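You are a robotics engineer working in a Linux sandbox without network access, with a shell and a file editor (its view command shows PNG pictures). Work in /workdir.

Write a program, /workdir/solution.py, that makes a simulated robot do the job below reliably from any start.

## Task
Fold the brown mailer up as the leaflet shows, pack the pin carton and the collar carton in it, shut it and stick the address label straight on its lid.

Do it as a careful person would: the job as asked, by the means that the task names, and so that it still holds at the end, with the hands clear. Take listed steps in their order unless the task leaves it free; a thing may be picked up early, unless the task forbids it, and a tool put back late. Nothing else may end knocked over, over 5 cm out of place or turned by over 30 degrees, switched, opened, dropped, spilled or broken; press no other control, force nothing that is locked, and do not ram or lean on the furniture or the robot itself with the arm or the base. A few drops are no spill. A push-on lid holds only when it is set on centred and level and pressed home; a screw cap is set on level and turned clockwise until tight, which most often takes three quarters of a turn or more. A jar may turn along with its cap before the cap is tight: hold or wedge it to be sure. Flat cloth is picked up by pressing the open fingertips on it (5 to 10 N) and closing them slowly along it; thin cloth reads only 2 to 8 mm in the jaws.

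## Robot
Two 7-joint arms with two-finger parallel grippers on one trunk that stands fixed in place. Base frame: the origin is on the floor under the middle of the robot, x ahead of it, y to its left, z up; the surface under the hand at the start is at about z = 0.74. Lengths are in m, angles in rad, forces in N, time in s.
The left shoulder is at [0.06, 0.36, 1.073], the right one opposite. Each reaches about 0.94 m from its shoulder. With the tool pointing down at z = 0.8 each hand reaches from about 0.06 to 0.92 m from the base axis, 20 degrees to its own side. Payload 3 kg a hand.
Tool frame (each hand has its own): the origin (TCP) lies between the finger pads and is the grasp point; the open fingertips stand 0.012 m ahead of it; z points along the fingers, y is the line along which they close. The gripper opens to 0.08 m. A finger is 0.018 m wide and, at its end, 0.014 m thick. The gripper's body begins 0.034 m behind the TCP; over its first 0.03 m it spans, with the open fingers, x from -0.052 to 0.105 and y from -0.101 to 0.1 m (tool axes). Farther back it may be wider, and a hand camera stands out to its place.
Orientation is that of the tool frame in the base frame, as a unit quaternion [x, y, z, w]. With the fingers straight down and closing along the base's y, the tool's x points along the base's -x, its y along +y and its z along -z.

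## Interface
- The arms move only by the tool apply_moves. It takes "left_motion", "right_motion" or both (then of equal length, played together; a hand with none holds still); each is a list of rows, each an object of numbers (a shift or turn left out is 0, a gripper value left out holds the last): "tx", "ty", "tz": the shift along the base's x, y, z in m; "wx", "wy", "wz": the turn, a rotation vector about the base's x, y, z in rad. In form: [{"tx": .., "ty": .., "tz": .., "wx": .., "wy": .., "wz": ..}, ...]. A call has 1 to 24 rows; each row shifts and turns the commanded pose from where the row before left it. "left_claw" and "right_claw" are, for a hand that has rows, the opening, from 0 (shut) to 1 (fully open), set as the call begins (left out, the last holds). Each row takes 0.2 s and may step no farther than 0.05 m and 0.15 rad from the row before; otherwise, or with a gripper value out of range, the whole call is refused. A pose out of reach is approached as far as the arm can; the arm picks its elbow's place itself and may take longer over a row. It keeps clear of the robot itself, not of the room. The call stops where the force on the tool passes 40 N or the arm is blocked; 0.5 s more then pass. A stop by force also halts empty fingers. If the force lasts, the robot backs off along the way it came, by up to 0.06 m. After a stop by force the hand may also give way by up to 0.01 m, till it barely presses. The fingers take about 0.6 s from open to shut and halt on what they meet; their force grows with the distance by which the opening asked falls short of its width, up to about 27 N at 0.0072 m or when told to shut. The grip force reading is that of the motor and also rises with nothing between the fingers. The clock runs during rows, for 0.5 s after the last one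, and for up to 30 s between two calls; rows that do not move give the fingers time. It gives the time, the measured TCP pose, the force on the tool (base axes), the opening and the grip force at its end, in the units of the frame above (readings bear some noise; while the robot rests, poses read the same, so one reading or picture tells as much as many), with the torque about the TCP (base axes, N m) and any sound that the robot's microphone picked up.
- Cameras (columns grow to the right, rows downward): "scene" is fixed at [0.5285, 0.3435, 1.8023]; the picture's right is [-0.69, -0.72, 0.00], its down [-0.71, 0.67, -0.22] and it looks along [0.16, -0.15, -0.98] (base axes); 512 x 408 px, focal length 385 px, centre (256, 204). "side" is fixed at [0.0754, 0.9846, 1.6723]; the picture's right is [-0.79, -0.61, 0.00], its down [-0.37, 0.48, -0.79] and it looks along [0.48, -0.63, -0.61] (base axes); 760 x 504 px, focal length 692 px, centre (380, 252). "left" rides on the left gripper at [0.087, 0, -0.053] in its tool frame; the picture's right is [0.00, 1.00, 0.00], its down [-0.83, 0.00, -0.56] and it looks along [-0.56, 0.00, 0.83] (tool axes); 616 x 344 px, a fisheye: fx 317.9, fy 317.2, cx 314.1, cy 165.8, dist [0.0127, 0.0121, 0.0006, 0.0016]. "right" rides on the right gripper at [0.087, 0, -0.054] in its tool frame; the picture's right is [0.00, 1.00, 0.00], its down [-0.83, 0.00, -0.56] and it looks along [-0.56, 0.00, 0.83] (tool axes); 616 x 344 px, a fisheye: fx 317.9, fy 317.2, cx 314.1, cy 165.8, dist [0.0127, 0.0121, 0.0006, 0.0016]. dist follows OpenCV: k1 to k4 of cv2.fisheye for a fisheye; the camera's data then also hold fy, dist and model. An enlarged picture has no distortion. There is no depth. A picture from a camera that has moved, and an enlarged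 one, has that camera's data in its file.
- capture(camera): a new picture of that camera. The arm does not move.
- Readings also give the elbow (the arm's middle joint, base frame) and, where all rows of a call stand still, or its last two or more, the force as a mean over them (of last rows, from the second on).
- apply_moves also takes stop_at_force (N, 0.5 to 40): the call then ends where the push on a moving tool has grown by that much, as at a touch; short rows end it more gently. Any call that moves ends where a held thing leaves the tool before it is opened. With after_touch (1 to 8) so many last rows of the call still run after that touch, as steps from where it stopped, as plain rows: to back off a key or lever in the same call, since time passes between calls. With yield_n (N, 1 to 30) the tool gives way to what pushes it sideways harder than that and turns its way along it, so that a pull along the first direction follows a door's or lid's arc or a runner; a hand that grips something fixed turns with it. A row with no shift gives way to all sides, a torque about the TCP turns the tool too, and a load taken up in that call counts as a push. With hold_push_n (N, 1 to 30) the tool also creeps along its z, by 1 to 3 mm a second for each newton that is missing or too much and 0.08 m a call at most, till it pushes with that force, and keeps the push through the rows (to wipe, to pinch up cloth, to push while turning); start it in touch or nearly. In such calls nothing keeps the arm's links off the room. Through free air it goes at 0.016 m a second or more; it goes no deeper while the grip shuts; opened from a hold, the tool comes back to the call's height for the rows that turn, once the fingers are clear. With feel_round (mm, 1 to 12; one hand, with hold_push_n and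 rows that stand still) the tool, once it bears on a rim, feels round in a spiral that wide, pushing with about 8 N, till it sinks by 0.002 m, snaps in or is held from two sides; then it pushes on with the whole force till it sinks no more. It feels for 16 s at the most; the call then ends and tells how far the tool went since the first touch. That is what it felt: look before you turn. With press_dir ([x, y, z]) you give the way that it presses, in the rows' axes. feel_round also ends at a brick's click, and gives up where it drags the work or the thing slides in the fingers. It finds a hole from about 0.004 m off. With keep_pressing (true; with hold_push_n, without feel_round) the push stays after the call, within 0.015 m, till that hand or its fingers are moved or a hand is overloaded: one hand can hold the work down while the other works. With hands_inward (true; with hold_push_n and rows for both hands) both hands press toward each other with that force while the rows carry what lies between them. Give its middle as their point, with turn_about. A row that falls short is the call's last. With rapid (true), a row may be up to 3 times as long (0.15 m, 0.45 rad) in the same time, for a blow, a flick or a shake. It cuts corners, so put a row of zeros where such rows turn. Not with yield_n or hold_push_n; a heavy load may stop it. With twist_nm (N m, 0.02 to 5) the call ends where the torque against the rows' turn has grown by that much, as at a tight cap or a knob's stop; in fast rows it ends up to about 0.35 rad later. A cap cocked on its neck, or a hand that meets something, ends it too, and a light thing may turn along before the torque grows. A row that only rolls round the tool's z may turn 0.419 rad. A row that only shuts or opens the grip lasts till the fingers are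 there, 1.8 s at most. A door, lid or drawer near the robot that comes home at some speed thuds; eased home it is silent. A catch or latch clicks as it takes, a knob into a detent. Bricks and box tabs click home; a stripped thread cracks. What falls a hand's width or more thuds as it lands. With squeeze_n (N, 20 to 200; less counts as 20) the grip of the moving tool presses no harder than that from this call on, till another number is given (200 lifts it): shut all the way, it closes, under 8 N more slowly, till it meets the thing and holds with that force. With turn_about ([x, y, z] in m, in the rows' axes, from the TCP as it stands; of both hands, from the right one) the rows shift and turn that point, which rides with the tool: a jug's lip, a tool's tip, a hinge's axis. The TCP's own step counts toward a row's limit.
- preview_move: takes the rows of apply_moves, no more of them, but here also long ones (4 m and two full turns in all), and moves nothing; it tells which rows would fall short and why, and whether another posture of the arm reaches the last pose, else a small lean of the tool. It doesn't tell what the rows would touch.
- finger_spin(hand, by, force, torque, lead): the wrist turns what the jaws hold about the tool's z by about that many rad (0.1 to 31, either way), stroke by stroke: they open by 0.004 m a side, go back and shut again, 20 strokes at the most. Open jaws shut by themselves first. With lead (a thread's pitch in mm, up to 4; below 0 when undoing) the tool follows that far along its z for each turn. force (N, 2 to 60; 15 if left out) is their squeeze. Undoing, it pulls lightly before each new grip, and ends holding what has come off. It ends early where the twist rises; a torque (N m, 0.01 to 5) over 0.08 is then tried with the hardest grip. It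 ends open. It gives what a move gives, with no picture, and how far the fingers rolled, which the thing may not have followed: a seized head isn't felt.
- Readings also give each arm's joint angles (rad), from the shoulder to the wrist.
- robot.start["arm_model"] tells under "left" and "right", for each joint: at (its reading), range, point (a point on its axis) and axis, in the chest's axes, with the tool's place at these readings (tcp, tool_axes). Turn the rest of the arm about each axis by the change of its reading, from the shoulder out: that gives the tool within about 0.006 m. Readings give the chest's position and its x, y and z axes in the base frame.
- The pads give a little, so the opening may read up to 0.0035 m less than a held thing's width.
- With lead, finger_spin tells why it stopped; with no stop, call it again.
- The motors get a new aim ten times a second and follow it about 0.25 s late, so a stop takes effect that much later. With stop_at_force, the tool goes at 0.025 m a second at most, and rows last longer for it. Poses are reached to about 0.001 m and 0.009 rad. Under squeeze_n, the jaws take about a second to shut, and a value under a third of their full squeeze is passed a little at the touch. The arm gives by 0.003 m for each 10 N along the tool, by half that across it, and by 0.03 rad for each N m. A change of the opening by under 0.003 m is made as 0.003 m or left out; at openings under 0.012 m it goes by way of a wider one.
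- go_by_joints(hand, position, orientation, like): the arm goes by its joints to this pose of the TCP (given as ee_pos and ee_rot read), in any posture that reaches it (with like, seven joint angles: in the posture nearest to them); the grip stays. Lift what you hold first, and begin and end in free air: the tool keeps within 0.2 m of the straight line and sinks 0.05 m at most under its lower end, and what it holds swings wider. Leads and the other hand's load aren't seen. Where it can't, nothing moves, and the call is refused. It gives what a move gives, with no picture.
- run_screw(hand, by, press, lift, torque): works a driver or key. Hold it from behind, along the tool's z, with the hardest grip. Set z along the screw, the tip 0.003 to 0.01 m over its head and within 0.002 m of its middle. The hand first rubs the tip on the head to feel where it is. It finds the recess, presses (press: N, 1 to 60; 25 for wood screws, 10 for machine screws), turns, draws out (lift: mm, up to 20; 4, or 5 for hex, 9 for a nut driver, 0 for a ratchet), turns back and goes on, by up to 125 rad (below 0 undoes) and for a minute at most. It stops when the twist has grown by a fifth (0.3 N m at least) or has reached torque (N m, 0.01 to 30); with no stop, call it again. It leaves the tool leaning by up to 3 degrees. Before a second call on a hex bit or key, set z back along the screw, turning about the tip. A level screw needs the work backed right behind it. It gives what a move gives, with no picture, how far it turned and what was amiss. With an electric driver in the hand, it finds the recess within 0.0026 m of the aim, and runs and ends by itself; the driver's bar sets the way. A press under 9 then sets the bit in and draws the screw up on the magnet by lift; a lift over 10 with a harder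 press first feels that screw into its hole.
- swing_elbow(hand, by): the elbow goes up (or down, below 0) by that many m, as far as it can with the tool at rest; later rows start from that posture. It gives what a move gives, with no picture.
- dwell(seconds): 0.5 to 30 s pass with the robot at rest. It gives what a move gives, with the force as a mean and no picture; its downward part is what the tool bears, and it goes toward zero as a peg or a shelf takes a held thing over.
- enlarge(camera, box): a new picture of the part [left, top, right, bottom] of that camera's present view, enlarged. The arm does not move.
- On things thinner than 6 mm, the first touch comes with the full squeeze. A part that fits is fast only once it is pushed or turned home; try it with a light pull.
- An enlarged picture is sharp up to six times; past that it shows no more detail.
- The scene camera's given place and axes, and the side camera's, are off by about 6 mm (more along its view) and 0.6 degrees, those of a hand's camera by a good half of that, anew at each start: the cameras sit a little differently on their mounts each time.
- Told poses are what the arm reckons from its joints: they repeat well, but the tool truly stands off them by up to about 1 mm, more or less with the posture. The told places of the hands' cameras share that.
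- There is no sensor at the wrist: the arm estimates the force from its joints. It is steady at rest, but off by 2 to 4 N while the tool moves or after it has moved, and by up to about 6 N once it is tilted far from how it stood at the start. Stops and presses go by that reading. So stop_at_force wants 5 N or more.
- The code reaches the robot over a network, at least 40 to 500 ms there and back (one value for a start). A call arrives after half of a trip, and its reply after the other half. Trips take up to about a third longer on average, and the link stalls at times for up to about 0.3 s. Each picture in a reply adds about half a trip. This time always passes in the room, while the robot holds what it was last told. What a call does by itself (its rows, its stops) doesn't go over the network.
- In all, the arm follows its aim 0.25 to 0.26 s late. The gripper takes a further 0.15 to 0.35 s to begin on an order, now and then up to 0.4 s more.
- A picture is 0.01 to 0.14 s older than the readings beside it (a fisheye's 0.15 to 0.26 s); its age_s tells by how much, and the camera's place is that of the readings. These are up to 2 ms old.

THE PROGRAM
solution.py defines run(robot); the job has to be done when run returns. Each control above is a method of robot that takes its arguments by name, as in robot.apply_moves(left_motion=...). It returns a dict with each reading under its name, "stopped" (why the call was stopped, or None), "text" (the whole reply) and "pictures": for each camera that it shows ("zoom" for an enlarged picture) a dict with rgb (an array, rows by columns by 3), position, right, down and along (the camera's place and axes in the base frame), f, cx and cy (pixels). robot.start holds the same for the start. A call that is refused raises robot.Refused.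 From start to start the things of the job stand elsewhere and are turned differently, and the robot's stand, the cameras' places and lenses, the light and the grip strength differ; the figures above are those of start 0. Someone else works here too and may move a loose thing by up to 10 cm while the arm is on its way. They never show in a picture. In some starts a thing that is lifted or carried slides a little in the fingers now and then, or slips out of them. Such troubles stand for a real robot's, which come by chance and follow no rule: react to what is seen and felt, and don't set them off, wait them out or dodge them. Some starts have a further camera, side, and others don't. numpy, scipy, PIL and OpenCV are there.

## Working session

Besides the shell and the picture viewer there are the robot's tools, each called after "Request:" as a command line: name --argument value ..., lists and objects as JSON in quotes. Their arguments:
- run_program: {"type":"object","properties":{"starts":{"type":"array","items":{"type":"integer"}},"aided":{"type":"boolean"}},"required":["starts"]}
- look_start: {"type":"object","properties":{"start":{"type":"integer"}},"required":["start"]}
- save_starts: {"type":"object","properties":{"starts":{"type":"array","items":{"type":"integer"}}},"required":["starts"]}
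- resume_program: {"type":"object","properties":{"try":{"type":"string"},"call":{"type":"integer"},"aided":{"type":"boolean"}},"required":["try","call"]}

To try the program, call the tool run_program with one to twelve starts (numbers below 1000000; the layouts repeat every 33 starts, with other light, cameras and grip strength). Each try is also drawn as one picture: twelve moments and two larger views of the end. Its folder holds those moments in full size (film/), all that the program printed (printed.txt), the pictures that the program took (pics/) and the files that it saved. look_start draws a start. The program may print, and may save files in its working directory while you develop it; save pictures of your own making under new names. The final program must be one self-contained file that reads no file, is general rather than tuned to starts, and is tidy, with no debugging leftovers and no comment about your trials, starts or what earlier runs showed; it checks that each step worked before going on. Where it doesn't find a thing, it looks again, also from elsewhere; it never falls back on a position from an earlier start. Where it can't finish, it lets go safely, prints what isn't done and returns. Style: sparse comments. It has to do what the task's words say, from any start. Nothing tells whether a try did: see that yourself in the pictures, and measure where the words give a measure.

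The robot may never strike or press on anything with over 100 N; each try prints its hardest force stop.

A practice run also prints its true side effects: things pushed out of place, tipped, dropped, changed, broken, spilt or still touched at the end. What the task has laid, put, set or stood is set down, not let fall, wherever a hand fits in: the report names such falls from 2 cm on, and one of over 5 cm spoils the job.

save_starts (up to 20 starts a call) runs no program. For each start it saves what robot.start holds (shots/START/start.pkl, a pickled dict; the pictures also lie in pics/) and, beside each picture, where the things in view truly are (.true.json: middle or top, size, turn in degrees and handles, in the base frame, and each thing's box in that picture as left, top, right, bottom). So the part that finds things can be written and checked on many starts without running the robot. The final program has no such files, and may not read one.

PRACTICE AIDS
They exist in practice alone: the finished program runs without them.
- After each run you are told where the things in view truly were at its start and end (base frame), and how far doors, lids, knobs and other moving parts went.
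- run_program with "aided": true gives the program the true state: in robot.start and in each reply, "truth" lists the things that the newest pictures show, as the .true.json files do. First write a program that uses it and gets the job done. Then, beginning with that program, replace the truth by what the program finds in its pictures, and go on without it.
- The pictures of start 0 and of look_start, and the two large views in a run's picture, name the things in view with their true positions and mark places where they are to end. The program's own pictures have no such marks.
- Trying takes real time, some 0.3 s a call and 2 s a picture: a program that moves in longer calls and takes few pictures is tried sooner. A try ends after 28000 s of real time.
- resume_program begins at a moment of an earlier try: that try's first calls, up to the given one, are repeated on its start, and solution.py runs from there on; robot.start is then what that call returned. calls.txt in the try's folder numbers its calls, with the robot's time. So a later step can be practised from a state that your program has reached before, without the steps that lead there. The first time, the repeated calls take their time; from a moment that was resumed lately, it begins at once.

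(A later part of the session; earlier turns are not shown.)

View /workdir/dev/a.png

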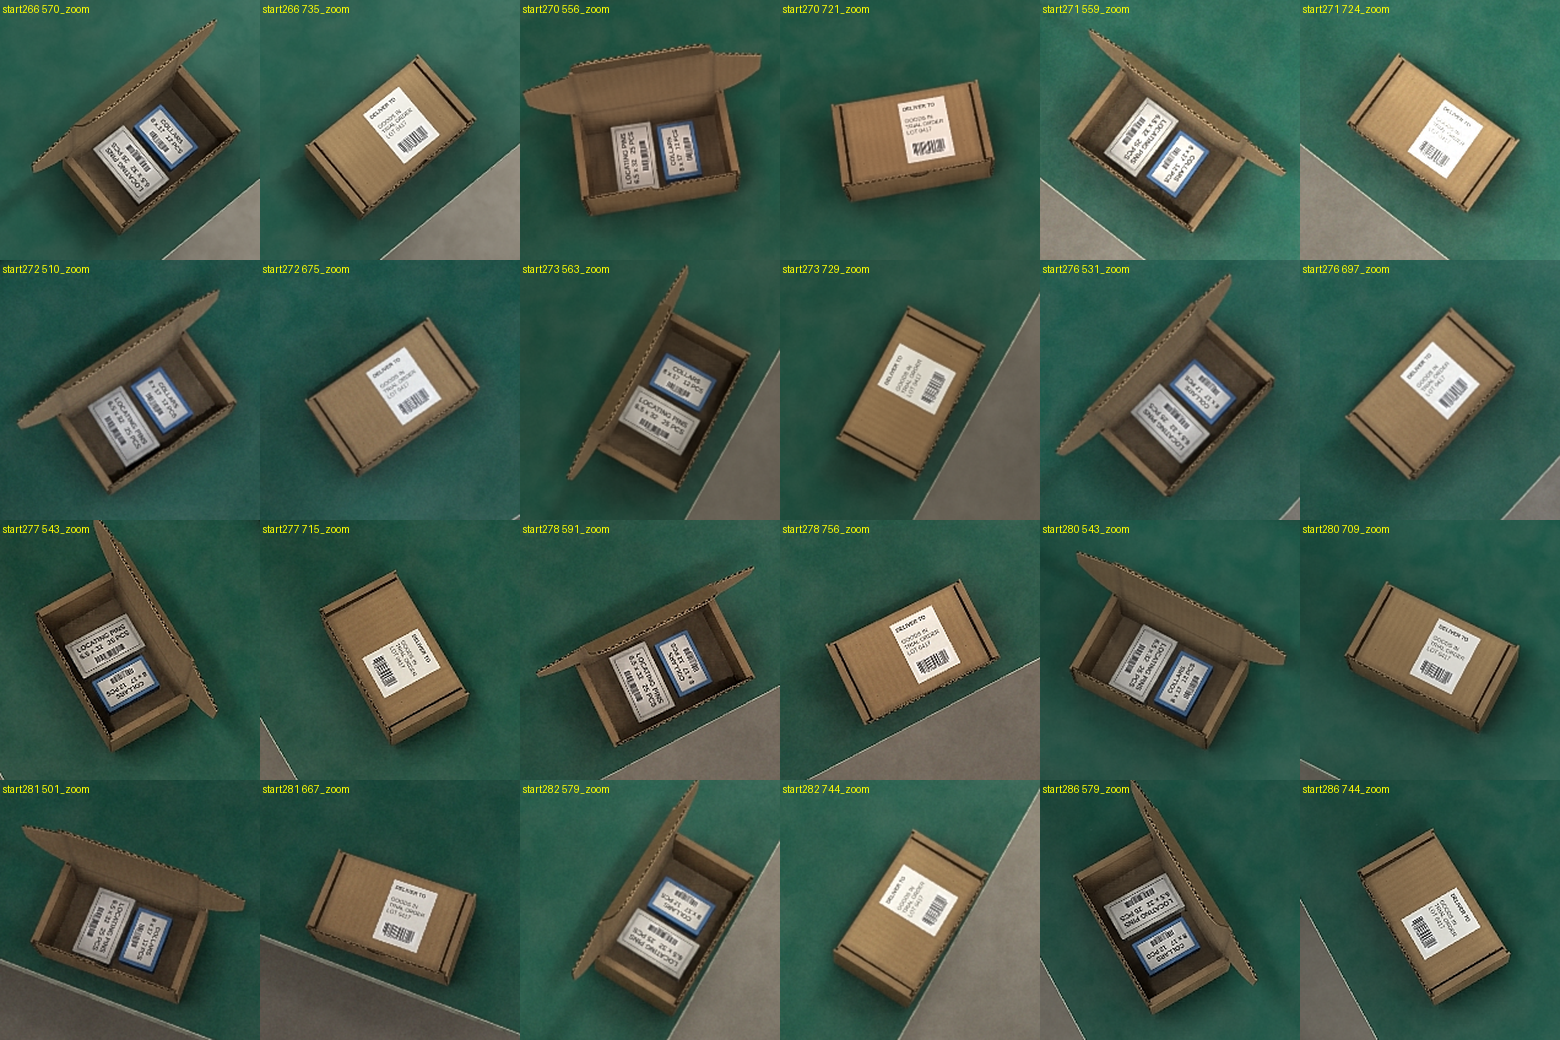

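Request:
run_program --starts '[297,298,300,301,302,307,312,318,321,324,327,329]' --aided false

```text
start 297: the program ran to its end; ended at 1630 s after 737 calls; force stops 0; side effects: none; picture: runs/088_start297/film.png
truly, at the start (base frame, m): brown mailer middle [0.655, 0.072, 0.741], turned -52.0 degrees; pin carton middle [0.814, 0.398, 0.75], turned -130.0 degrees; brown mailer inside top [0.658, 0.075, 0.743], turned -52.0 degrees; collar carton middle [0.764, 0.516, 0.749], turned 116.0 degrees; address label middle [0.631, -0.193, 0.815], turned -97.0 degrees; brown mailer front wall middle [0.589, 0.022, 0.741], turned to 0.0 degrees (shut 90.0, open 0.0); brown mailer left front ear middle [0.524, 0.107, 0.741], turned to -0.0 degrees (shut 90.0, open 0.0); brown mailer right front ear middle [0.656, -0.063, 0.741], turned to -0.0 degrees (shut 90.0, open 0.0); label feeder middle [0.676, -0.198, 0.777], turned -97.0 degrees; brown mailer left outer wall middle [0.581, 0.167, 0.741], turned to -0.0 degrees (shut 90.0, open 0.0); brown mailer right outer wall middle [0.728, -0.022, 0.741], turned to -0.0 degrees (shut 90.0, open 0.0); brown mailer left inner wall middle [0.539, 0.222, 0.741], turned to -0.0 degrees (shut 90.0, open 0.0); brown mailer left wall top middle [0.56, 0.195, 0.741], turned to -0.0 degrees (shut 90.0, open 0.0); brown mailer right wall top middle [0.75, -0.05, 0.741], turned to -0.0 degrees (shut 90.0, open 0.0); brown mailer right inner wall middle [0.771, -0.077, 0.741], turned to -0.0 degrees (shut 90.0, open 0.0); brown mailer back wall middle [0.72, 0.123, 0.741], turned to -0.0 degrees (shut 90.0, open 0.0)
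truly, at the end (base frame, m): brown mailer middle [0.579, 0.21, 0.741], turned -91.0 degrees; pin carton middle [0.584, 0.237, 0.753], turned -2.0 degrees; brown mailer inside top [0.583, 0.21, 0.743], turned -91.0 degrees; collar carton middle [0.582, 0.182, 0.752], turned 179.0 degrees; address label middle [0.579, 0.192, 0.804], turned -90.0 degrees; brown mailer left wall top middle [0.58, 0.295, 0.804], turned to 91.7 degrees (shut 90.0, open 0.0)
truly, parts that move: brown mailer front wall turns from 90 (shut) to 0 (open) degrees: 0 at the start, 0 to 147.8 on the way, 89.2 at the end; brown mailer left front ear turns from 90 (shut) to 0 (open) degrees: -0 at the start, -30.3 to 150.6 on the way, 89.4 at the end; brown mailer right front ear turns from 90 (shut) to 0 (open) degrees: -0 at the start, -30.3 to 149.9 on the way, 89.4 at the end; brown mailer left outer wall turns from 90 (shut) to 0 (open) degrees: -0 at the start, -1.6 to 90.4 on the way, 89.6 at the end; brown mailer right outer wall turns from 90 (shut) to 0 (open) degrees: -0 at the start, -0.1 to 90.4 on the way, 89.6 at the end; brown mailer left inner wall turns from 90 (shut) to 0 (open) degrees: -0 at the start, -0 to 109.7 on the way, 87.6 at the end; brown mailer left wall top turns from 90 (shut) to 0 (open) degrees: -0 at the start, -0.6 to 98.3 on the way, 91.7 at the end; brown mailer right wall top turns from 90 (shut) to 0 (open) degrees: -0 at the start, -0.1 to 96.4 on the way, 91.1 at the end

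start 298: the program ran to its end; ended at 1495 s after 656 calls; force stops 0; side effects: none; picture: runs/088_start298/film.png
truly, at the start (base frame, m): brown mailer middle [0.5, -0.035, 0.741], turned 119.0 degrees; pin carton middle [0.412, 0.279, 0.75], turned -164.0 degrees; brown mailer inside top [0.497, -0.037, 0.743], turned 119.0 degrees; collar carton middle [0.696, 0.303, 0.749], turned -18.0 degrees; address label middle [0.436, -0.372, 0.815], turned -86.0 degrees; label feeder middle [0.481, -0.369, 0.777], turned -86.0 degrees; brown mailer left back ear middle [0.481, -0.169, 0.741], turned to 0.0 degrees (shut 90.0, open 0.0); brown mailer left inner wall middle [0.592, -0.2, 0.741], turned to -0.0 degrees (shut 90.0, open 0.0); brown mailer left wall top middle [0.575, -0.171, 0.741], turned to -0.0 degrees (shut 90.0, open 0.0); brown mailer left lid wing middle [0.405, -0.202, 0.741], turned to 0.0 degrees (shut 90.0, open 0.0); brown mailer left outer wall middle [0.558, -0.14, 0.741], turned to -0.0 degrees (shut 90.0, open 0.0); brown mailer back wall middle [0.428, -0.075, 0.741], turned to -0.0 degrees (shut 90.0, open 0.0); brown mailer lid middle [0.356, -0.115, 0.741], turned to -0.0 degrees (shut 90.0, open 0.0); brown mailer left front ear middle [0.624, -0.09, 0.741], turned to -0.0 degrees (shut 90.0, open 0.0); brown mailer right front ear middle [0.52, 0.099, 0.741], turned to -0.0 degrees (shut 90.0, open 0.0); brown mailer right inner wall middle [0.409, 0.13, 0.741], turned to -0.0 degrees (shut 90.0, open 0.0)
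truly, at the end (base frame, m): brown mailer middle [0.531, 0.071, 0.741], turned -90.0 degrees; pin carton middle [0.537, 0.099, 0.753], turned 179.0 degrees; brown mailer inside top [0.535, 0.071, 0.743], turned -90.0 degrees; collar carton middle [0.538, 0.043, 0.752], turned 0.0 degrees; address label middle [0.532, 0.053, 0.804], turned -90.0 degrees; label feeder middle [0.481, -0.369, 0.777], turned -86.0 degrees
truly, parts that move: brown mailer left back ear turns from 90 (shut) to 0 (open) degrees: 0 at the start, -25.6 to 149.7 on the way, 89.5 at the end; brown mailer left inner wall turns from 90 (shut) to 0 (open) degrees: -0 at the start, -0 to 113.1 on the way, 89 at the end; brown mailer left wall top turns from 90 (shut) to 0 (open) degrees: -0 at the start, -0.7 to 99.2 on the way, 90.3 at the end; brown mailer left lid wing turns from 90 (shut) to 0 (open) degrees: 0 at the start, 0 to 158 on the way, 91.3 at the end; brown mailer left outer wall turns from 90 (shut) to 0 (open) degrees: -0 at the start, -1.8 to 90.4 on the way, 89.6 at the end; brown mailer back wall turns from 90 (shut) to 0 (open) degrees: -0 at the start, -0 to 147.3 on the way, 91.2 at the end; brown mailer lid turns from 90 (shut) to 0 (open) degrees: -0 at the start, -3.4 to 91.5 on the way, 91.5 at the end; brown mailer left front ear turns from 90 (shut) to 0 (open) degrees: -0 at the start, -46.4 to 152.1 on the way, 89.4 at the end
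While trying to set the pin carton aside: it slipped out of the left hand.
While trying to shut the lid: the lid isn't down.

start 300: the program ran to its end; ended at 1769 s after 743 calls; force stops 0; side effects: none; picture: runs/088_start300/film.png
truly, at the start (base frame, m): brown mailer middle [0.609, 0.137, 0.741], turned -115.0 degrees; pin carton middle [0.682, 0.469, 0.75], turned -78.0 degrees; brown mailer inside top [0.613, 0.135, 0.743], turned -115.0 degrees; collar carton middle [0.783, 0.421, 0.749], turned 118.0 degrees; address label middle [0.71, -0.267, 0.815], turned -66.0 degrees; brown mailer right inner wall middle [0.529, -0.034, 0.741], turned to -0.0 degrees (shut 90.0, open 0.0); brown mailer right wall top middle [0.543, -0.003, 0.741], turned to -0.0 degrees (shut 90.0, open 0.0); brown mailer right outer wall middle [0.558, 0.028, 0.741], turned to -0.0 degrees (shut 90.0, open 0.0); brown mailer right front ear middle [0.49, 0.074, 0.741], turned to -0.0 degrees (shut 90.0, open 0.0); brown mailer right back ear middle [0.637, 0.005, 0.741], turned to 0.0 degrees (shut 90.0, open 0.0); brown mailer left front ear middle [0.58, 0.269, 0.741], turned to -0.0 degrees (shut 90.0, open 0.0); brown mailer right lid wing middle [0.716, -0.023, 0.741], turned to 0.0 degrees (shut 90.0, open 0.0); brown mailer left wall top middle [0.674, 0.277, 0.741], turned to -0.0 degrees (shut 90.0, open 0.0); brown mailer left inner wall middle [0.689, 0.308, 0.741], turned to -0.0 degrees (shut 90.0, open 0.0); brown mailer left outer wall middle [0.66, 0.246, 0.741], turned to -0.0 degrees (shut 90.0, open 0.0); brown mailer front wall middle [0.534, 0.172, 0.741], turned to 0.0 degrees (shut 90.0, open 0.0)
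truly, at the end (base frame, m): brown mailer middle [0.54, 0.099, 0.741], turned -92.0 degrees; pin carton middle [0.546, 0.126, 0.753], turned -2.0 degrees; brown mailer inside top [0.544, 0.099, 0.743], turned -92.0 degrees; collar carton middle [0.547, 0.07, 0.752], turned 179.0 degrees; address label middle [0.541, 0.082, 0.804], turned -92.0 degrees
truly, parts that move: brown mailer right inner wall turns from 90 (shut) to 0 (open) degrees: -0 at the start, -0 to 112.6 on the way, 90.7 at the end; brown mailer right wall top turns from 90 (shut) to 0 (open) degrees: -0 at the start, -0.8 to 96.5 on the way, 88.6 at the end; brown mailer right outer wall turns from 90 (shut) to 0 (open) degrees: -0 at the start, -0.1 to 90.4 on the way, 89.6 at the end; brown mailer right front ear turns from 90 (shut) to 0 (open) degrees: -0 at the start, -27.9 to 150.8 on the way, 89.4 at the end; brown mailer right back ear turns from 90 (shut) to 0 (open) degrees: 0 at the start, -23.7 to 150.6 on the way, 89.5 at the end; brown mailer left front ear turns from 90 (shut) to 0 (open) degrees: -0 at the start, -27.9 to 152.7 on the way, 89.4 at the end; brown mailer right lid wing turns from 90 (shut) to 0 (open) degrees: 0 at the start, 0 to 158.8 on the way, 92.9 at the end; brown mailer left wall top turns from 90 (shut) to 0 (open) degrees: -0 at the start, -0.7 to 98.1 on the way, 89.1 at the end
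While trying to set the pin carton aside: the fingers met the pin carton's top.
While trying to shut the lid: the lid isn't down.

start 301: the program ran to its end; ended at 1837 s after 756 calls; force stops 4, the hardest at 42 N; side effects: none; picture: runs/088_start301/film.png
truly, at the start (base frame, m): brown mailer middle [0.617, -0.047, 0.742], turned 149.0 degrees; pin carton middle [0.542, 0.286, 0.75], turned 29.0 degrees; brown mailer inside top [0.615, -0.05, 0.743], turned 149.0 degrees; collar carton middle [0.516, 0.395, 0.749], turned 51.0 degrees; address label middle [0.648, -0.369, 0.815], turned -87.0 degrees; brown mailer left lid wing middle [0.619, -0.239, 0.742], turned to 0.0 degrees (shut 90.0, open 0.0); label feeder middle [0.693, -0.366, 0.777], turned -87.0 degrees; brown mailer lid middle [0.533, -0.188, 0.742], turned to 0.0 degrees (shut 90.0, open 0.0); brown mailer left back ear middle [0.667, -0.172, 0.741], turned to 0.0 degrees (shut 90.0, open 0.0); brown mailer tuck flap middle [0.493, -0.255, 0.742], turned to -0.0 degrees (shut 90.0, open 0.0); brown mailer right front ear middle [0.566, 0.079, 0.742], turned to -0.0 degrees (shut 90.0, open 0.0); brown mailer back wall middle [0.574, -0.118, 0.741], turned to 0.0 degrees (shut 90.0, open 0.0); brown mailer right inner wall middle [0.455, 0.05, 0.742], turned to 0.0 degrees (shut 90.0, open 0.0); brown mailer right lid wing middle [0.447, -0.137, 0.742], turned to -0.0 degrees (shut 90.0, open 0.0); brown mailer right wall top middle [0.484, 0.033, 0.742], turned to 0.0 degrees (shut 90.0, open 0.0); brown mailer left outer wall middle [0.72, -0.108, 0.742], turned to -0.0 degrees (shut 90.0, open 0.0)
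truly, at the end (base frame, m): brown mailer middle [0.522, 0.001, 0.741], turned -91.0 degrees; pin carton middle [0.529, 0.029, 0.753], turned -1.0 degrees; brown mailer inside top [0.526, 0.001, 0.743], turned -91.0 degrees; collar carton middle [0.528, -0.028, 0.752], turned 180.0 degrees; address label middle [0.522, -0.016, 0.804], turned -90.0 degrees
truly, parts that move: brown mailer left lid wing turns from 90 (shut) to 0 (open) degrees: 0 at the start, 0 to 157.4 on the way, 90.8 at the end; brown mailer lid turns from 90 (shut) to 0 (open) degrees: 0 at the start, -3.5 to 91.5 on the way, 91.5 at the end; brown mailer left back ear turns from 90 (shut) to 0 (open) degrees: 0 at the start, -24.7 to 148.5 on the way, 89.5 at the end; brown mailer tuck flap turns from 90 (shut) to 0 (open) degrees: -0 at the start, -0 to 136.7 on the way, 88.1 at the end; brown mailer right front ear turns from 90 (shut) to 0 (open) degrees: -0 at the start, -41.1 to 153.2 on the way, 89.4 at the end; brown mailer back wall turns from 90 (shut) to 0 (open) degrees: 0 at the start, 0 to 147 on the way, 91.2 at the end; brown mailer right inner wall turns from 90 (shut) to 0 (open) degrees: 0 at the start, 0 to 109.3 on the way, 89.6 at the end; brown mailer right lid wing turns from 90 (shut) to 0 (open) degrees: -0 at the start, -0 to 160.5 on the way, 93.8 at the end
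While trying to set the pin carton aside: the fingers met the pin carton's top.
While trying to raise the front wall: the right hand was stopped.
While trying to shut the lid: the left hand was stopped.

start 302: the program ran to its end; ended at 1566 s after 673 calls; force stops 0; side effects: none; picture: runs/088_start302/film.png
truly, at the start (base frame, m): brown mailer middle [0.599, 0.022, 0.741], turned -107.0 degrees; pin carton middle [0.521, 0.267, 0.75], turned 110.0 degrees; brown mailer inside top [0.602, 0.021, 0.743], turned -107.0 degrees; collar carton middle [0.749, 0.346, 0.749], turned 139.0 degrees; address label middle [0.621, -0.199, 0.815], turned -124.0 degrees; brown mailer right wall top middle [0.554, -0.126, 0.741], turned to -0.0 degrees (shut 90.0, open 0.0); brown mailer right outer wall middle [0.564, -0.093, 0.741], turned to -0.0 degrees (shut 90.0, open 0.0); brown mailer right inner wall middle [0.545, -0.159, 0.741], turned to -0.0 degrees (shut 90.0, open 0.0); label feeder middle [0.659, -0.224, 0.777], turned -124.0 degrees; brown mailer right front ear middle [0.49, -0.057, 0.741], turned to -0.0 degrees (shut 90.0, open 0.0); brown mailer right back ear middle [0.646, -0.104, 0.741], turned to 0.0 degrees (shut 90.0, open 0.0); brown mailer front wall middle [0.519, 0.046, 0.741], turned to 0.0 degrees (shut 90.0, open 0.0); brown mailer back wall middle [0.678, -0.001, 0.741], turned to -0.0 degrees (shut 90.0, open 0.0); brown mailer right lid wing middle [0.727, -0.12, 0.741], turned to 0.0 degrees (shut 90.0, open 0.0); brown mailer lid middle [0.756, -0.025, 0.741], turned to -0.0 degrees (shut 90.0, open 0.0); brown mailer left front ear middle [0.551, 0.149, 0.741], turned to -0.0 degrees (shut 90.0, open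 0.0)
truly, at the end (base frame, m): brown mailer middle [0.527, 0.186, 0.741], turned -91.0 degrees; pin carton middle [0.533, 0.215, 0.753], turned 177.0 degrees; brown mailer inside top [0.531, 0.186, 0.743], turned -91.0 degrees; collar carton middle [0.532, 0.159, 0.752], turned 178.0 degrees; address label middle [0.526, 0.171, 0.804], turned -91.0 degrees; brown mailer left wall top middle [0.529, 0.271, 0.804], turned to 91.4 degrees (shut 90.0, open 0.0)
truly, parts that move: brown mailer right wall top turns from 90 (shut) to 0 (open) degrees: -0 at the start, -0.5 to 96.9 on the way, 89.7 at the end; brown mailer right outer wall turns from 90 (shut) to 0 (open) degrees: -0 at the start, -0.1 to 90.4 on the way, 89.6 at the end; brown mailer right inner wall turns from 90 (shut) to 0 (open) degrees: -0 at the start, -0 to 112.7 on the way, 89.6 at the end; brown mailer right front ear turns from 90 (shut) to 0 (open) degrees: -0 at the start, -30 to 149.2 on the way, 89.4 at the end; brown mailer right back ear turns from 90 (shut) to 0 (open) degrees: 0 at the start, -23.6 to 150.8 on the way, 89.5 at the end; brown mailer front wall turns from 90 (shut) to 0 (open) degrees: 0 at the start, 0 to 147.7 on the way, 89.2 at the end; brown mailer back wall turns from 90 (shut) to 0 (open) degrees: -0 at the start, -0.1 to 146.6 on the way, 91.2 at the end; brown mailer right lid wing turns from 90 (shut) to 0 (open) degrees: 0 at the start, 0 to 160.1 on the way, 93.5 at the end

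start 307: the program ran to its end; ended at 1426 s after 681 calls; force stops 0; side effects: none; picture: runs/088_start307/film.png
truly, at the start (base frame, m): brown mailer middle [0.641, 0.168, 0.741], turned 151.0 degrees; pin carton middle [0.637, 0.461, 0.75], turned 51.0 degrees; brown mailer inside top [0.64, 0.165, 0.743], turned 151.0 degrees; collar carton middle [0.741, 0.361, 0.749], turned 44.0 degrees; address label middle [0.606, -0.232, 0.815], turned -91.0 degrees; label feeder middle [0.651, -0.233, 0.777], turned -91.0 degrees; brown mailer left lid wing middle [0.648, -0.024, 0.741], turned to 0.0 degrees (shut 90.0, open 0.0); brown mailer tuck flap middle [0.523, -0.043, 0.741], turned to -0.0 degrees (shut 90.0, open 0.0); brown mailer left back ear middle [0.695, 0.045, 0.741], turned to 0.0 degrees (shut 90.0, open 0.0); brown mailer right front ear middle [0.588, 0.292, 0.741], turned to -0.0 degrees (shut 90.0, open 0.0); brown mailer lid middle [0.561, 0.025, 0.741], turned to -0.0 degrees (shut 90.0, open 0.0); brown mailer right inner wall middle [0.477, 0.261, 0.741], turned to -0.0 degrees (shut 90.0, open 0.0); brown mailer right wall top middle [0.506, 0.244, 0.741], turned to -0.0 degrees (shut 90.0, open 0.0); brown mailer right outer wall middle [0.537, 0.227, 0.741], turned to -0.0 degrees (shut 90.0, open 0.0); brown mailer back wall middle [0.601, 0.096, 0.741], turned to -0.0 degrees (shut 90.0, open 0.0); brown mailer left wall top middle [0.776, 0.093, 0.741], turned to -0.0 degrees (shut 90.0, open 0.0)
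truly, at the end (base frame, m): brown mailer middle [0.555, 0.169, 0.741], turned -88.0 degrees; pin carton middle [0.557, 0.196, 0.753], turned -179.0 degrees; brown mailer inside top [0.559, 0.169, 0.743], turned -88.0 degrees; collar carton middle [0.559, 0.141, 0.752], turned -178.0 degrees; address label middle [0.557, 0.154, 0.804], turned -88.0 degrees
truly, parts that move: brown mailer left lid wing turns from 90 (shut) to 0 (open) degrees: 0 at the start, 0 to 159.8 on the way, 93.1 at the end; brown mailer tuck flap turns from 90 (shut) to 0 (open) degrees: -0 at the start, -0 to 114.1 on the way, 88.1 at the end; brown mailer left back ear turns from 90 (shut) to 0 (open) degrees: 0 at the start, -24.5 to 150.9 on the way, 89.5 at the end; brown mailer right front ear turns from 90 (shut) to 0 (open) degrees: -0 at the start, -33.8 to 152.4 on the way, 89.4 at the end; brown mailer lid turns from 90 (shut) to 0 (open) degrees: -0 at the start, -3 to 91.5 on the way, 91.5 at the end; brown mailer right inner wall turns from 90 (shut) to 0 (open) degrees: -0 at the start, -0 to 109.8 on the way, 89.2 at the end; brown mailer right wall top turns from 90 (shut) to 0 (open) degrees: -0 at the start, -0.5 to 93.2 on the way, 90.2 at the end; brown mailer right outer wall turns from 90 (shut) to 0 (open) degrees: -0 at the start, -0.2 to 90.4 on the way, 89.6 at the end
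While trying to pack the pin carton: it slipped out of the left hand.

start 312: the program ran to its end; ended at 1529 s after 648 calls; force stops 0; side effects: none; picture: runs/088_start312/film.png
truly, at the start (base frame, m): brown mailer middle [0.483, 0.077, 0.741], turned -62.0 degrees; pin carton middle [0.494, 0.377, 0.75], turned 22.0 degrees; brown mailer inside top [0.486, 0.079, 0.743], turned -62.0 degrees; collar carton middle [0.623, 0.404, 0.749], turned 180.0 degrees; address label middle [0.633, -0.239, 0.815], turned -76.0 degrees; brown mailer right front ear middle [0.46, -0.056, 0.741], turned to -0.0 degrees (shut 90.0, open 0.0); brown mailer right outer wall middle [0.538, -0.029, 0.741], turned to -0.0 degrees (shut 90.0, open 0.0); brown mailer right wall top middle [0.554, -0.06, 0.741], turned to -0.0 degrees (shut 90.0, open 0.0); brown mailer right inner wall middle [0.57, -0.09, 0.741], turned to -0.0 degrees (shut 90.0, open 0.0); brown mailer front wall middle [0.409, 0.039, 0.741], turned to 0.0 degrees (shut 90.0, open 0.0); brown mailer right back ear middle [0.605, 0.019, 0.741], turned to 0.0 degrees (shut 90.0, open 0.0); brown mailer back wall middle [0.556, 0.115, 0.741], turned to -0.0 degrees (shut 90.0, open 0.0); brown mailer left front ear middle [0.361, 0.135, 0.741], turned to -0.0 degrees (shut 90.0, open 0.0); brown mailer right lid wing middle [0.675, 0.064, 0.741], turned to 0.0 degrees (shut 90.0, open 0.0); label feeder middle [0.677, -0.228, 0.777], turned -76.0 degrees; brown mailer left outer wall middle [0.427, 0.183, 0.741], turned to -0.0 degrees (shut 90.0, open 0.0)
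truly, at the end (base frame, m): brown mailer middle [0.523, 0.148, 0.741], turned -89.0 degrees; pin carton middle [0.526, 0.173, 0.753], turned 0.0 degrees; brown mailer inside top [0.527, 0.148, 0.743], turned -89.0 degrees; collar carton middle [0.524, 0.119, 0.752], turned -180.0 degrees; address label middle [0.525, 0.13, 0.804], turned -89.0 degrees
truly, parts that move: brown mailer right front ear turns from 90 (shut) to 0 (open) degrees: -0 at the start, -30.8 to 151.2 on the way, 89.4 at the end; brown mailer right outer wall turns from 90 (shut) to 0 (open) degrees: -0 at the start, -0.1 to 90.4 on the way, 89.6 at the end; brown mailer right wall top turns from 90 (shut) to 0 (open) degrees: -0 at the start, -0.7 to 98.4 on the way, 92.8 at the end; brown mailer right inner wall turns from 90 (shut) to 0 (open) degrees: -0 at the start, -0 to 109.3 on the way, 86.5 at the end; brown mailer front wall turns from 90 (shut) to 0 (open) degrees: 0 at the start, 0 to 147.9 on the way, 89.2 at the end; brown mailer right back ear turns from 90 (shut) to 0 (open) degrees: 0 at the start, -26.8 to 149.1 on the way, 89.5 at the end; brown mailer back wall turns from 90 (shut) to 0 (open) degrees: -0 at the start, -0.1 to 147.8 on the way, 91.2 at the end; brown mailer left front ear turns from 90 (shut) to 0 (open) degrees: -0 at the start, -30.8 to 150.9 on the way, 89.4 at the end

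start 318: the program ran to its end; ended at 1381 s after 629 calls; force stops 0; side effects: none; picture: runs/088_start318/film.png
truly, at the start (base frame, m): brown mailer middle [0.561, 0.055, 0.741], turned -104.0 degrees; pin carton middle [0.636, 0.404, 0.75], turned -104.0 degrees; brown mailer inside top [0.565, 0.054, 0.743], turned -104.0 degrees; collar carton middle [0.757, 0.262, 0.749], turned 137.0 degrees; address label middle [0.643, -0.321, 0.815], turned -81.0 degrees; label feeder middle [0.688, -0.314, 0.777], turned -81.0 degrees; brown mailer right lid wing middle [0.697, -0.081, 0.741], turned to 0.0 degrees (shut 90.0, open 0.0); brown mailer right back ear middle [0.615, -0.069, 0.741], turned to 0.0 degrees (shut 90.0, open 0.0); brown mailer right inner wall middle [0.516, -0.128, 0.741], turned to -0.0 degrees (shut 90.0, open 0.0); brown mailer right wall top middle [0.524, -0.095, 0.741], turned to -0.0 degrees (shut 90.0, open 0.0); brown mailer right outer wall middle [0.533, -0.061, 0.741], turned to -0.0 degrees (shut 90.0, open 0.0); brown mailer left inner wall middle [0.606, 0.239, 0.741], turned to -0.0 degrees (shut 90.0, open 0.0); brown mailer lid middle [0.721, 0.016, 0.741], turned to -0.0 degrees (shut 90.0, open 0.0); brown mailer tuck flap middle [0.796, -0.002, 0.741], turned to -0.0 degrees (shut 90.0, open 0.0); brown mailer back wall middle [0.642, 0.035, 0.741], turned to -0.0 degrees (shut 90.0, open 0.0); brown mailer left wall top middle [0.598, 0.206, 0.741], turned to -0.0 degrees (shut 90.0, open 0.0)
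truly, at the end (base frame, m): brown mailer middle [0.526, 0.054, 0.741], turned -88.0 degrees; pin carton middle [0.529, 0.08, 0.753], turned 1.0 degrees; brown mailer inside top [0.53, 0.054, 0.743], turned -88.0 degrees; collar carton middle [0.53, 0.027, 0.752], turned -178.0 degrees; address label middle [0.528, 0.039, 0.804], turned -88.0 degrees
truly, parts that move: brown mailer right lid wing turns from 90 (shut) to 0 (open) degrees: 0 at the start, 0 to 161 on the way, 93.7 at the end; brown mailer right back ear turns from 90 (shut) to 0 (open) degrees: 0 at the start, -23.4 to 149.4 on the way, 89.5 at the end; brown mailer right inner wall turns from 90 (shut) to 0 (open) degrees: -0 at the start, -0 to 109.3 on the way, 90.1 at the end; brown mailer right wall top turns from 90 (shut) to 0 (open) degrees: -0 at the start, -0.4 to 92.6 on the way, 89.2 at the end; brown mailer right outer wall turns from 90 (shut) to 0 (open) degrees: -0 at the start, -0.2 to 90.4 on the way, 89.6 at the end; brown mailer left inner wall turns from 90 (shut) to 0 (open) degrees: -0 at the start, -0 to 112 on the way, 87 at the end; brown mailer lid turns from 90 (shut) to 0 (open) degrees: -0 at the start, -3.6 to 91.5 on the way, 91.5 at the end; brown mailer tuck flap turns from 90 (shut) to 0 (open) degrees: -0 at the start, -0 to 114.5 on the way, 88.1 at the end

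start 321: the program ran to its end; ended at 1378 s after 648 calls; force stops 1, the hardest at 40 N; side effects: none; picture: runs/088_start321/film.png
truly, at the start (base frame, m): brown mailer middle [0.647, 0.075, 0.741], turned 109.0 degrees; pin carton middle [0.621, 0.402, 0.75], turned 172.0 degrees; brown mailer inside top [0.643, 0.073, 0.743], turned 109.0 degrees; collar carton middle [0.479, 0.26, 0.749], turned -150.0 degrees; address label middle [0.601, -0.253, 0.815], turned -61.0 degrees; brown mailer left lid wing middle [0.524, -0.073, 0.741], turned to 0.0 degrees (shut 90.0, open 0.0); brown mailer left back ear middle [0.605, -0.054, 0.741], turned to 0.0 degrees (shut 90.0, open 0.0); brown mailer lid middle [0.491, 0.021, 0.741], turned to -0.0 degrees (shut 90.0, open 0.0); brown mailer back wall middle [0.568, 0.048, 0.741], turned to -0.0 degrees (shut 90.0, open 0.0); brown mailer tuck flap middle [0.418, -0.004, 0.741], turned to -0.0 degrees (shut 90.0, open 0.0); label feeder middle [0.64, -0.231, 0.777], turned -61.0 degrees; brown mailer left outer wall middle [0.686, -0.039, 0.741], turned to -0.0 degrees (shut 90.0, open 0.0); brown mailer left wall top middle [0.697, -0.072, 0.741], turned to -0.0 degrees (shut 90.0, open 0.0); brown mailer left inner wall middle [0.708, -0.104, 0.741], turned to -0.0 degrees (shut 90.0, open 0.0); brown mailer right lid wing middle [0.459, 0.116, 0.741], turned to 0.0 degrees (shut 90.0, open 0.0); brown mailer right back ear middle [0.535, 0.15, 0.741], turned to 0.0 degrees (shut 90.0, open 0.0)
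truly, at the end (base frame, m): brown mailer middle [0.541, 0.171, 0.741], turned -87.0 degrees; brown mailer inside top [0.545, 0.172, 0.743], turned -87.0 degrees; collar carton middle [0.549, 0.145, 0.752], turned -177.0 degrees; address label middle [0.544, 0.155, 0.804], turned -86.0 degrees
truly, parts that move: brown mailer left lid wing turns from 90 (shut) to 0 (open) degrees: 0 at the start, -0.1 to 158.4 on the way, 92.6 at the end; brown mailer left back ear turns from 90 (shut) to 0 (open) degrees: 0 at the start, -21.6 to 147.1 on the way, 89.5 at the end; brown mailer lid turns from 90 (shut) to 0 (open) degrees: -0 at the start, -3.8 to 91.5 on the way, 91.5 at the end; brown mailer back wall turns from 90 (shut) to 0 (open) degrees: -0 at the start, -0.1 to 145.9 on the way, 91.2 at the end; brown mailer tuck flap turns from 90 (shut) to 0 (open) degrees: -0 at the start, -0 to 115.1 on the way, 88.1 at the end; brown mailer left outer wall turns from 90 (shut) to 0 (open) degrees: -0 at the start, -2.6 to 90.4 on the way, 89.6 at the end; brown mailer left wall top turns from 90 (shut) to 0 (open) degrees: -0 at the start, -0.5 to 98.6 on the way, 91.4 at the end; brown mailer left inner wall turns from 90 (shut) to 0 (open) degrees: -0 at the start, -0 to 110.4 on the way, 87.9 at the end

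start 324: the program ran to its end; ended at 1721 s after 740 calls; force stops 3, the hardest at 40 N; side effects: none; picture: runs/088_start324/film.png
truly, at the start (base frame, m): brown mailer middle [0.539, -0.176, 0.741], turned -33.0 degrees; pin carton middle [0.46, 0.177, 0.75], turned 136.0 degrees; brown mailer inside top [0.541, -0.173, 0.743], turned -33.0 degrees; collar carton middle [0.664, 0.209, 0.749], turned 33.0 degrees; address label middle [0.638, -0.387, 0.815], turned -101.0 degrees; brown mailer right front ear middle [0.584, -0.304, 0.741], turned to -0.0 degrees (shut 90.0, open 0.0); label feeder middle [0.682, -0.396, 0.777], turned -101.0 degrees; brown mailer front wall middle [0.493, -0.245, 0.741], turned to 0.0 degrees (shut 90.0, open 0.0); brown mailer right outer wall middle [0.639, -0.243, 0.741], turned to -0.0 degrees (shut 90.0, open 0.0); brown mailer right wall top middle [0.668, -0.262, 0.741], turned to -0.0 degrees (shut 90.0, open 0.0); brown mailer right inner wall middle [0.696, -0.28, 0.741], turned to -0.0 degrees (shut 90.0, open 0.0); brown mailer right back ear middle [0.674, -0.168, 0.741], turned to 0.0 degrees (shut 90.0, open 0.0); brown mailer tuck flap middle [0.672, 0.026, 0.741], turned to -0.0 degrees (shut 90.0, open 0.0); brown mailer left front ear middle [0.404, -0.185, 0.741], turned to -0.0 degrees (shut 90.0, open 0.0); brown mailer back wall middle [0.585, -0.107, 0.741], turned to -0.0 degrees (shut 90.0, open 0.0); leaflet middle [0.892, 0.043, 0.873], turned -91.0 degrees
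truly, at the end (base frame, m): brown mailer middle [0.555, 0.011, 0.741], turned -91.0 degrees; pin carton middle [0.561, 0.037, 0.753], turned 179.0 degrees; brown mailer inside top [0.559, 0.011, 0.743], turned -91.0 degrees; collar carton middle [0.558, -0.018, 0.752], turned -1.0 degrees; address label middle [0.556, -0.006, 0.804], turned -90.0 degrees; label feeder middle [0.682, -0.396, 0.777], turned -101.0 degrees
truly, parts that move: brown mailer right front ear turns from 90 (shut) to 0 (open) degrees: -0 at the start, -45.9 to 151.8 on the way, 89.4 at the end; brown mailer front wall turns from 90 (shut) to 0 (open) degrees: 0 at the start, -0.1 to 151.6 on the way, 89.2 at the end; brown mailer right outer wall turns from 90 (shut) to 0 (open) degrees: -0 at the start, -0.1 to 90.4 on the way, 89.6 at the end; brown mailer right wall top turns from 90 (shut) to 0 (open) degrees: -0 at the start, -0 to 97.1 on the way, 91.9 at the end; brown mailer right inner wall turns from 90 (shut) to 0 (open) degrees: -0 at the start, -0 to 110.3 on the way, 87.5 at the end; brown mailer right back ear turns from 90 (shut) to 0 (open) degrees: 0 at the start, -24.5 to 149.3 on the way, 89.4 at the end; brown mailer tuck flap turns from 90 (shut) to 0 (open) degrees: -0 at the start, -0.1 to 112.4 on the way, 88.1 at the end; brown mailer left front ear turns from 90 (shut) to 0 (open) degrees: -0 at the start, -45.9 to 150.1 on the way, 89.4 at the end
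While trying to raise a side wall: the right hand was stopped.

start 327: the program ran to its end; ended at 1463 s after 677 calls; force stops 1, the hardest at 40 N; side effects: none; picture: runs/088_start327/film.png
truly, at the start (base frame, m): brown mailer middle [0.639, 0.178, 0.741], turned 124.0 degrees; pin carton middle [0.568, 0.478, 0.75], turned -89.0 degrees; brown mailer inside top [0.636, 0.176, 0.743], turned 124.0 degrees; collar carton middle [0.938, 0.34, 0.749], turned -26.0 degrees; address label middle [0.644, -0.135, 0.815], turned -74.0 degrees; brown mailer right inner wall middle [0.533, 0.334, 0.741], turned to -0.0 degrees (shut 90.0, open 0.0); brown mailer right wall top middle [0.552, 0.306, 0.741], turned to -0.0 degrees (shut 90.0, open 0.0); brown mailer right outer wall middle [0.572, 0.277, 0.741], turned to -0.0 degrees (shut 90.0, open 0.0); brown mailer tuck flap middle [0.439, 0.042, 0.741], turned to -0.0 degrees (shut 90.0, open 0.0); brown mailer right front ear middle [0.646, 0.313, 0.741], turned to -0.0 degrees (shut 90.0, open 0.0); brown mailer right back ear middle [0.512, 0.221, 0.741], turned to 0.0 degrees (shut 90.0, open 0.0); brown mailer left lid wing middle [0.56, 0.003, 0.741], turned to 0.0 degrees (shut 90.0, open 0.0); brown mailer lid middle [0.503, 0.085, 0.741], turned to -0.0 degrees (shut 90.0, open 0.0); brown mailer right lid wing middle [0.447, 0.168, 0.741], turned to 0.0 degrees (shut 90.0, open 0.0); brown mailer left back ear middle [0.632, 0.043, 0.741], turned to 0.0 degrees (shut 90.0, open 0.0); brown mailer back wall middle [0.571, 0.131, 0.741], turned to -0.0 degrees (shut 90.0, open 0.0)
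truly, at the end (base frame, m): brown mailer middle [0.528, 0.228, 0.741], turned -91.0 degrees; collar carton middle [0.529, 0.199, 0.752], turned -1.0 degrees; address label middle [0.528, 0.208, 0.804], turned -89.0 degrees; brown mailer left wall top middle [0.529, 0.313, 0.804], turned to 92.0 degrees (shut 90.0, open 0.0); brown mailer left front ear middle [0.5, 0.313, 0.772], turned to 89.4 degrees (shut 90.0, open 0.0); brown mailer left outer wall middle [0.53, 0.316, 0.773], turned to 89.6 degrees (shut 90.0, open 0.0); brown mailer left inner wall middle [0.529, 0.309, 0.774], turned to 87.3 degrees (shut 90.0, open 0.0); brown mailer left lid wing middle [0.531, 0.304, 0.779], turned to 91.8 degrees (shut 90.0, open 0.0); brown mailer left back ear middle [0.558, 0.312, 0.771], turned to 89.5 degrees (shut 90.0, open 0.0)
truly, parts that move: brown mailer right inner wall turns from 90 (shut) to 0 (open) degrees: -0 at the start, -0 to 112.6 on the way, 88.5 at the end; brown mailer right wall top turns from 90 (shut) to 0 (open) degrees: -0 at the start, -0.6 to 96.7 on the way, 90.8 at the end; brown mailer right outer wall turns from 90 (shut) to 0 (open) degrees: -0 at the start, -0.1 to 90.4 on the way, 89.6 at the end; brown mailer tuck flap turns from 90 (shut) to 0 (open) degrees: -0 at the start, -0 to 116.1 on the way, 88.1 at the end; brown mailer right front ear turns from 90 (shut) to 0 (open) degrees: -0 at the start, -27.9 to 150.8 on the way, 89.4 at the end; brown mailer right back ear turns from 90 (shut) to 0 (open) degrees: 0 at the start, -27.2 to 149.4 on the way, 89.4 at the end; brown mailer left lid wing turns from 90 (shut) to 0 (open) degrees: 0 at the start, 0 to 158.8 on the way, 91.8 at the end; brown mailer lid turns from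 90 (shut) to 0 (open) degrees: -0 at the start, -3.3 to 91.5 on the way, 91.5 at the end
While trying to roll a side wall in: the left hand was stopped.

start 329: the program ran to its end; ended at 1549 s after 654 calls; force stops 0; side effects: none; picture: runs/088_start329/film.png
truly, at the start (base frame, m): brown mailer middle [0.525, 0.106, 0.741], turned 147.0 degrees; pin carton middle [0.667, 0.397, 0.75], turned 56.0 degrees; brown mailer inside top [0.522, 0.102, 0.743], turned 147.0 degrees; collar carton middle [0.466, 0.355, 0.749], turned 161.0 degrees; address label middle [0.695, -0.353, 0.815], turned -60.0 degrees; brown mailer lid middle [0.435, -0.032, 0.741], turned to -0.0 degrees (shut 90.0, open 0.0); brown mailer tuck flap middle [0.392, -0.097, 0.741], turned to -0.0 degrees (shut 90.0, open 0.0); brown mailer right lid wing middle [0.351, 0.022, 0.741], turned to 0.0 degrees (shut 90.0, open 0.0); brown mailer back wall middle [0.479, 0.036, 0.741], turned to -0.0 degrees (shut 90.0, open 0.0); brown mailer right front ear middle [0.479, 0.233, 0.741], turned to -0.0 degrees (shut 90.0, open 0.0); brown mailer left lid wing middle [0.519, -0.087, 0.741], turned to 0.0 degrees (shut 90.0, open 0.0); brown mailer right back ear middle [0.39, 0.096, 0.741], turned to 0.0 degrees (shut 90.0, open 0.0); brown mailer right outer wall middle [0.424, 0.171, 0.741], turned to -0.0 degrees (shut 90.0, open 0.0); brown mailer right wall top middle [0.395, 0.19, 0.741], turned to -0.0 degrees (shut 90.0, open 0.0); brown mailer left back ear middle [0.57, -0.021, 0.741], turned to 0.0 degrees (shut 90.0, open 0.0); brown mailer right inner wall middle [0.366, 0.209, 0.741], turned to -0.0 degrees (shut 90.0, open 0.0)
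truly, at the end (base frame, m): brown mailer middle [0.543, 0.015, 0.741], turned -90.0 degrees; pin carton middle [0.547, 0.041, 0.753], turned 179.0 degrees; brown mailer inside top [0.547, 0.015, 0.743], turned -90.0 degrees; collar carton middle [0.546, -0.014, 0.752], turned -180.0 degrees; address label middle [0.544, -0.002, 0.804], turned -89.0 degrees
truly, parts that move: brown mailer lid turns from 90 (shut) to 0 (open) degrees: -0 at the start, -3.6 to 91.5 on the way, 91.5 at the end; brown mailer tuck flap turns from 90 (shut) to 0 (open) degrees: -0 at the start, -0.1 to 114 on the way, 88.1 at the end; brown mailer right lid wing turns from 90 (shut) to 0 (open) degrees: 0 at the start, 0 to 158.9 on the way, 92.8 at the end; brown mailer back wall turns from 90 (shut) to 0 (open) degrees: -0 at the start, -0.1 to 148.3 on the way, 91.2 at the end; brown mailer right front ear turns from 90 (shut) to 0 (open) degrees: -0 at the start, -31.7 to 151.8 on the way, 89.4 at the end; brown mailer left lid wing turns from 90 (shut) to 0 (open) degrees: 0 at the start, 0 to 159.2 on the way, 93.1 at the end; brown mailer right back ear turns from 90 (shut) to 0 (open) degrees: 0 at the start, -27.8 to 147 on the way, 89.5 at the end; brown mailer right outer wall turns from 90 (shut) to 0 (open) degrees: -0 at the start, -0.1 to 90.4 on the way, 89.6 at the end
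```

```bash
cd /workdir && python3 dev/ends.py 088 && cmp solution.py dev/final_v4.py && echo same && wc -l solution.py && python3 -m py_compile solution.py && echo compiled
```

```text
same
1792 solution.py
compiled
```

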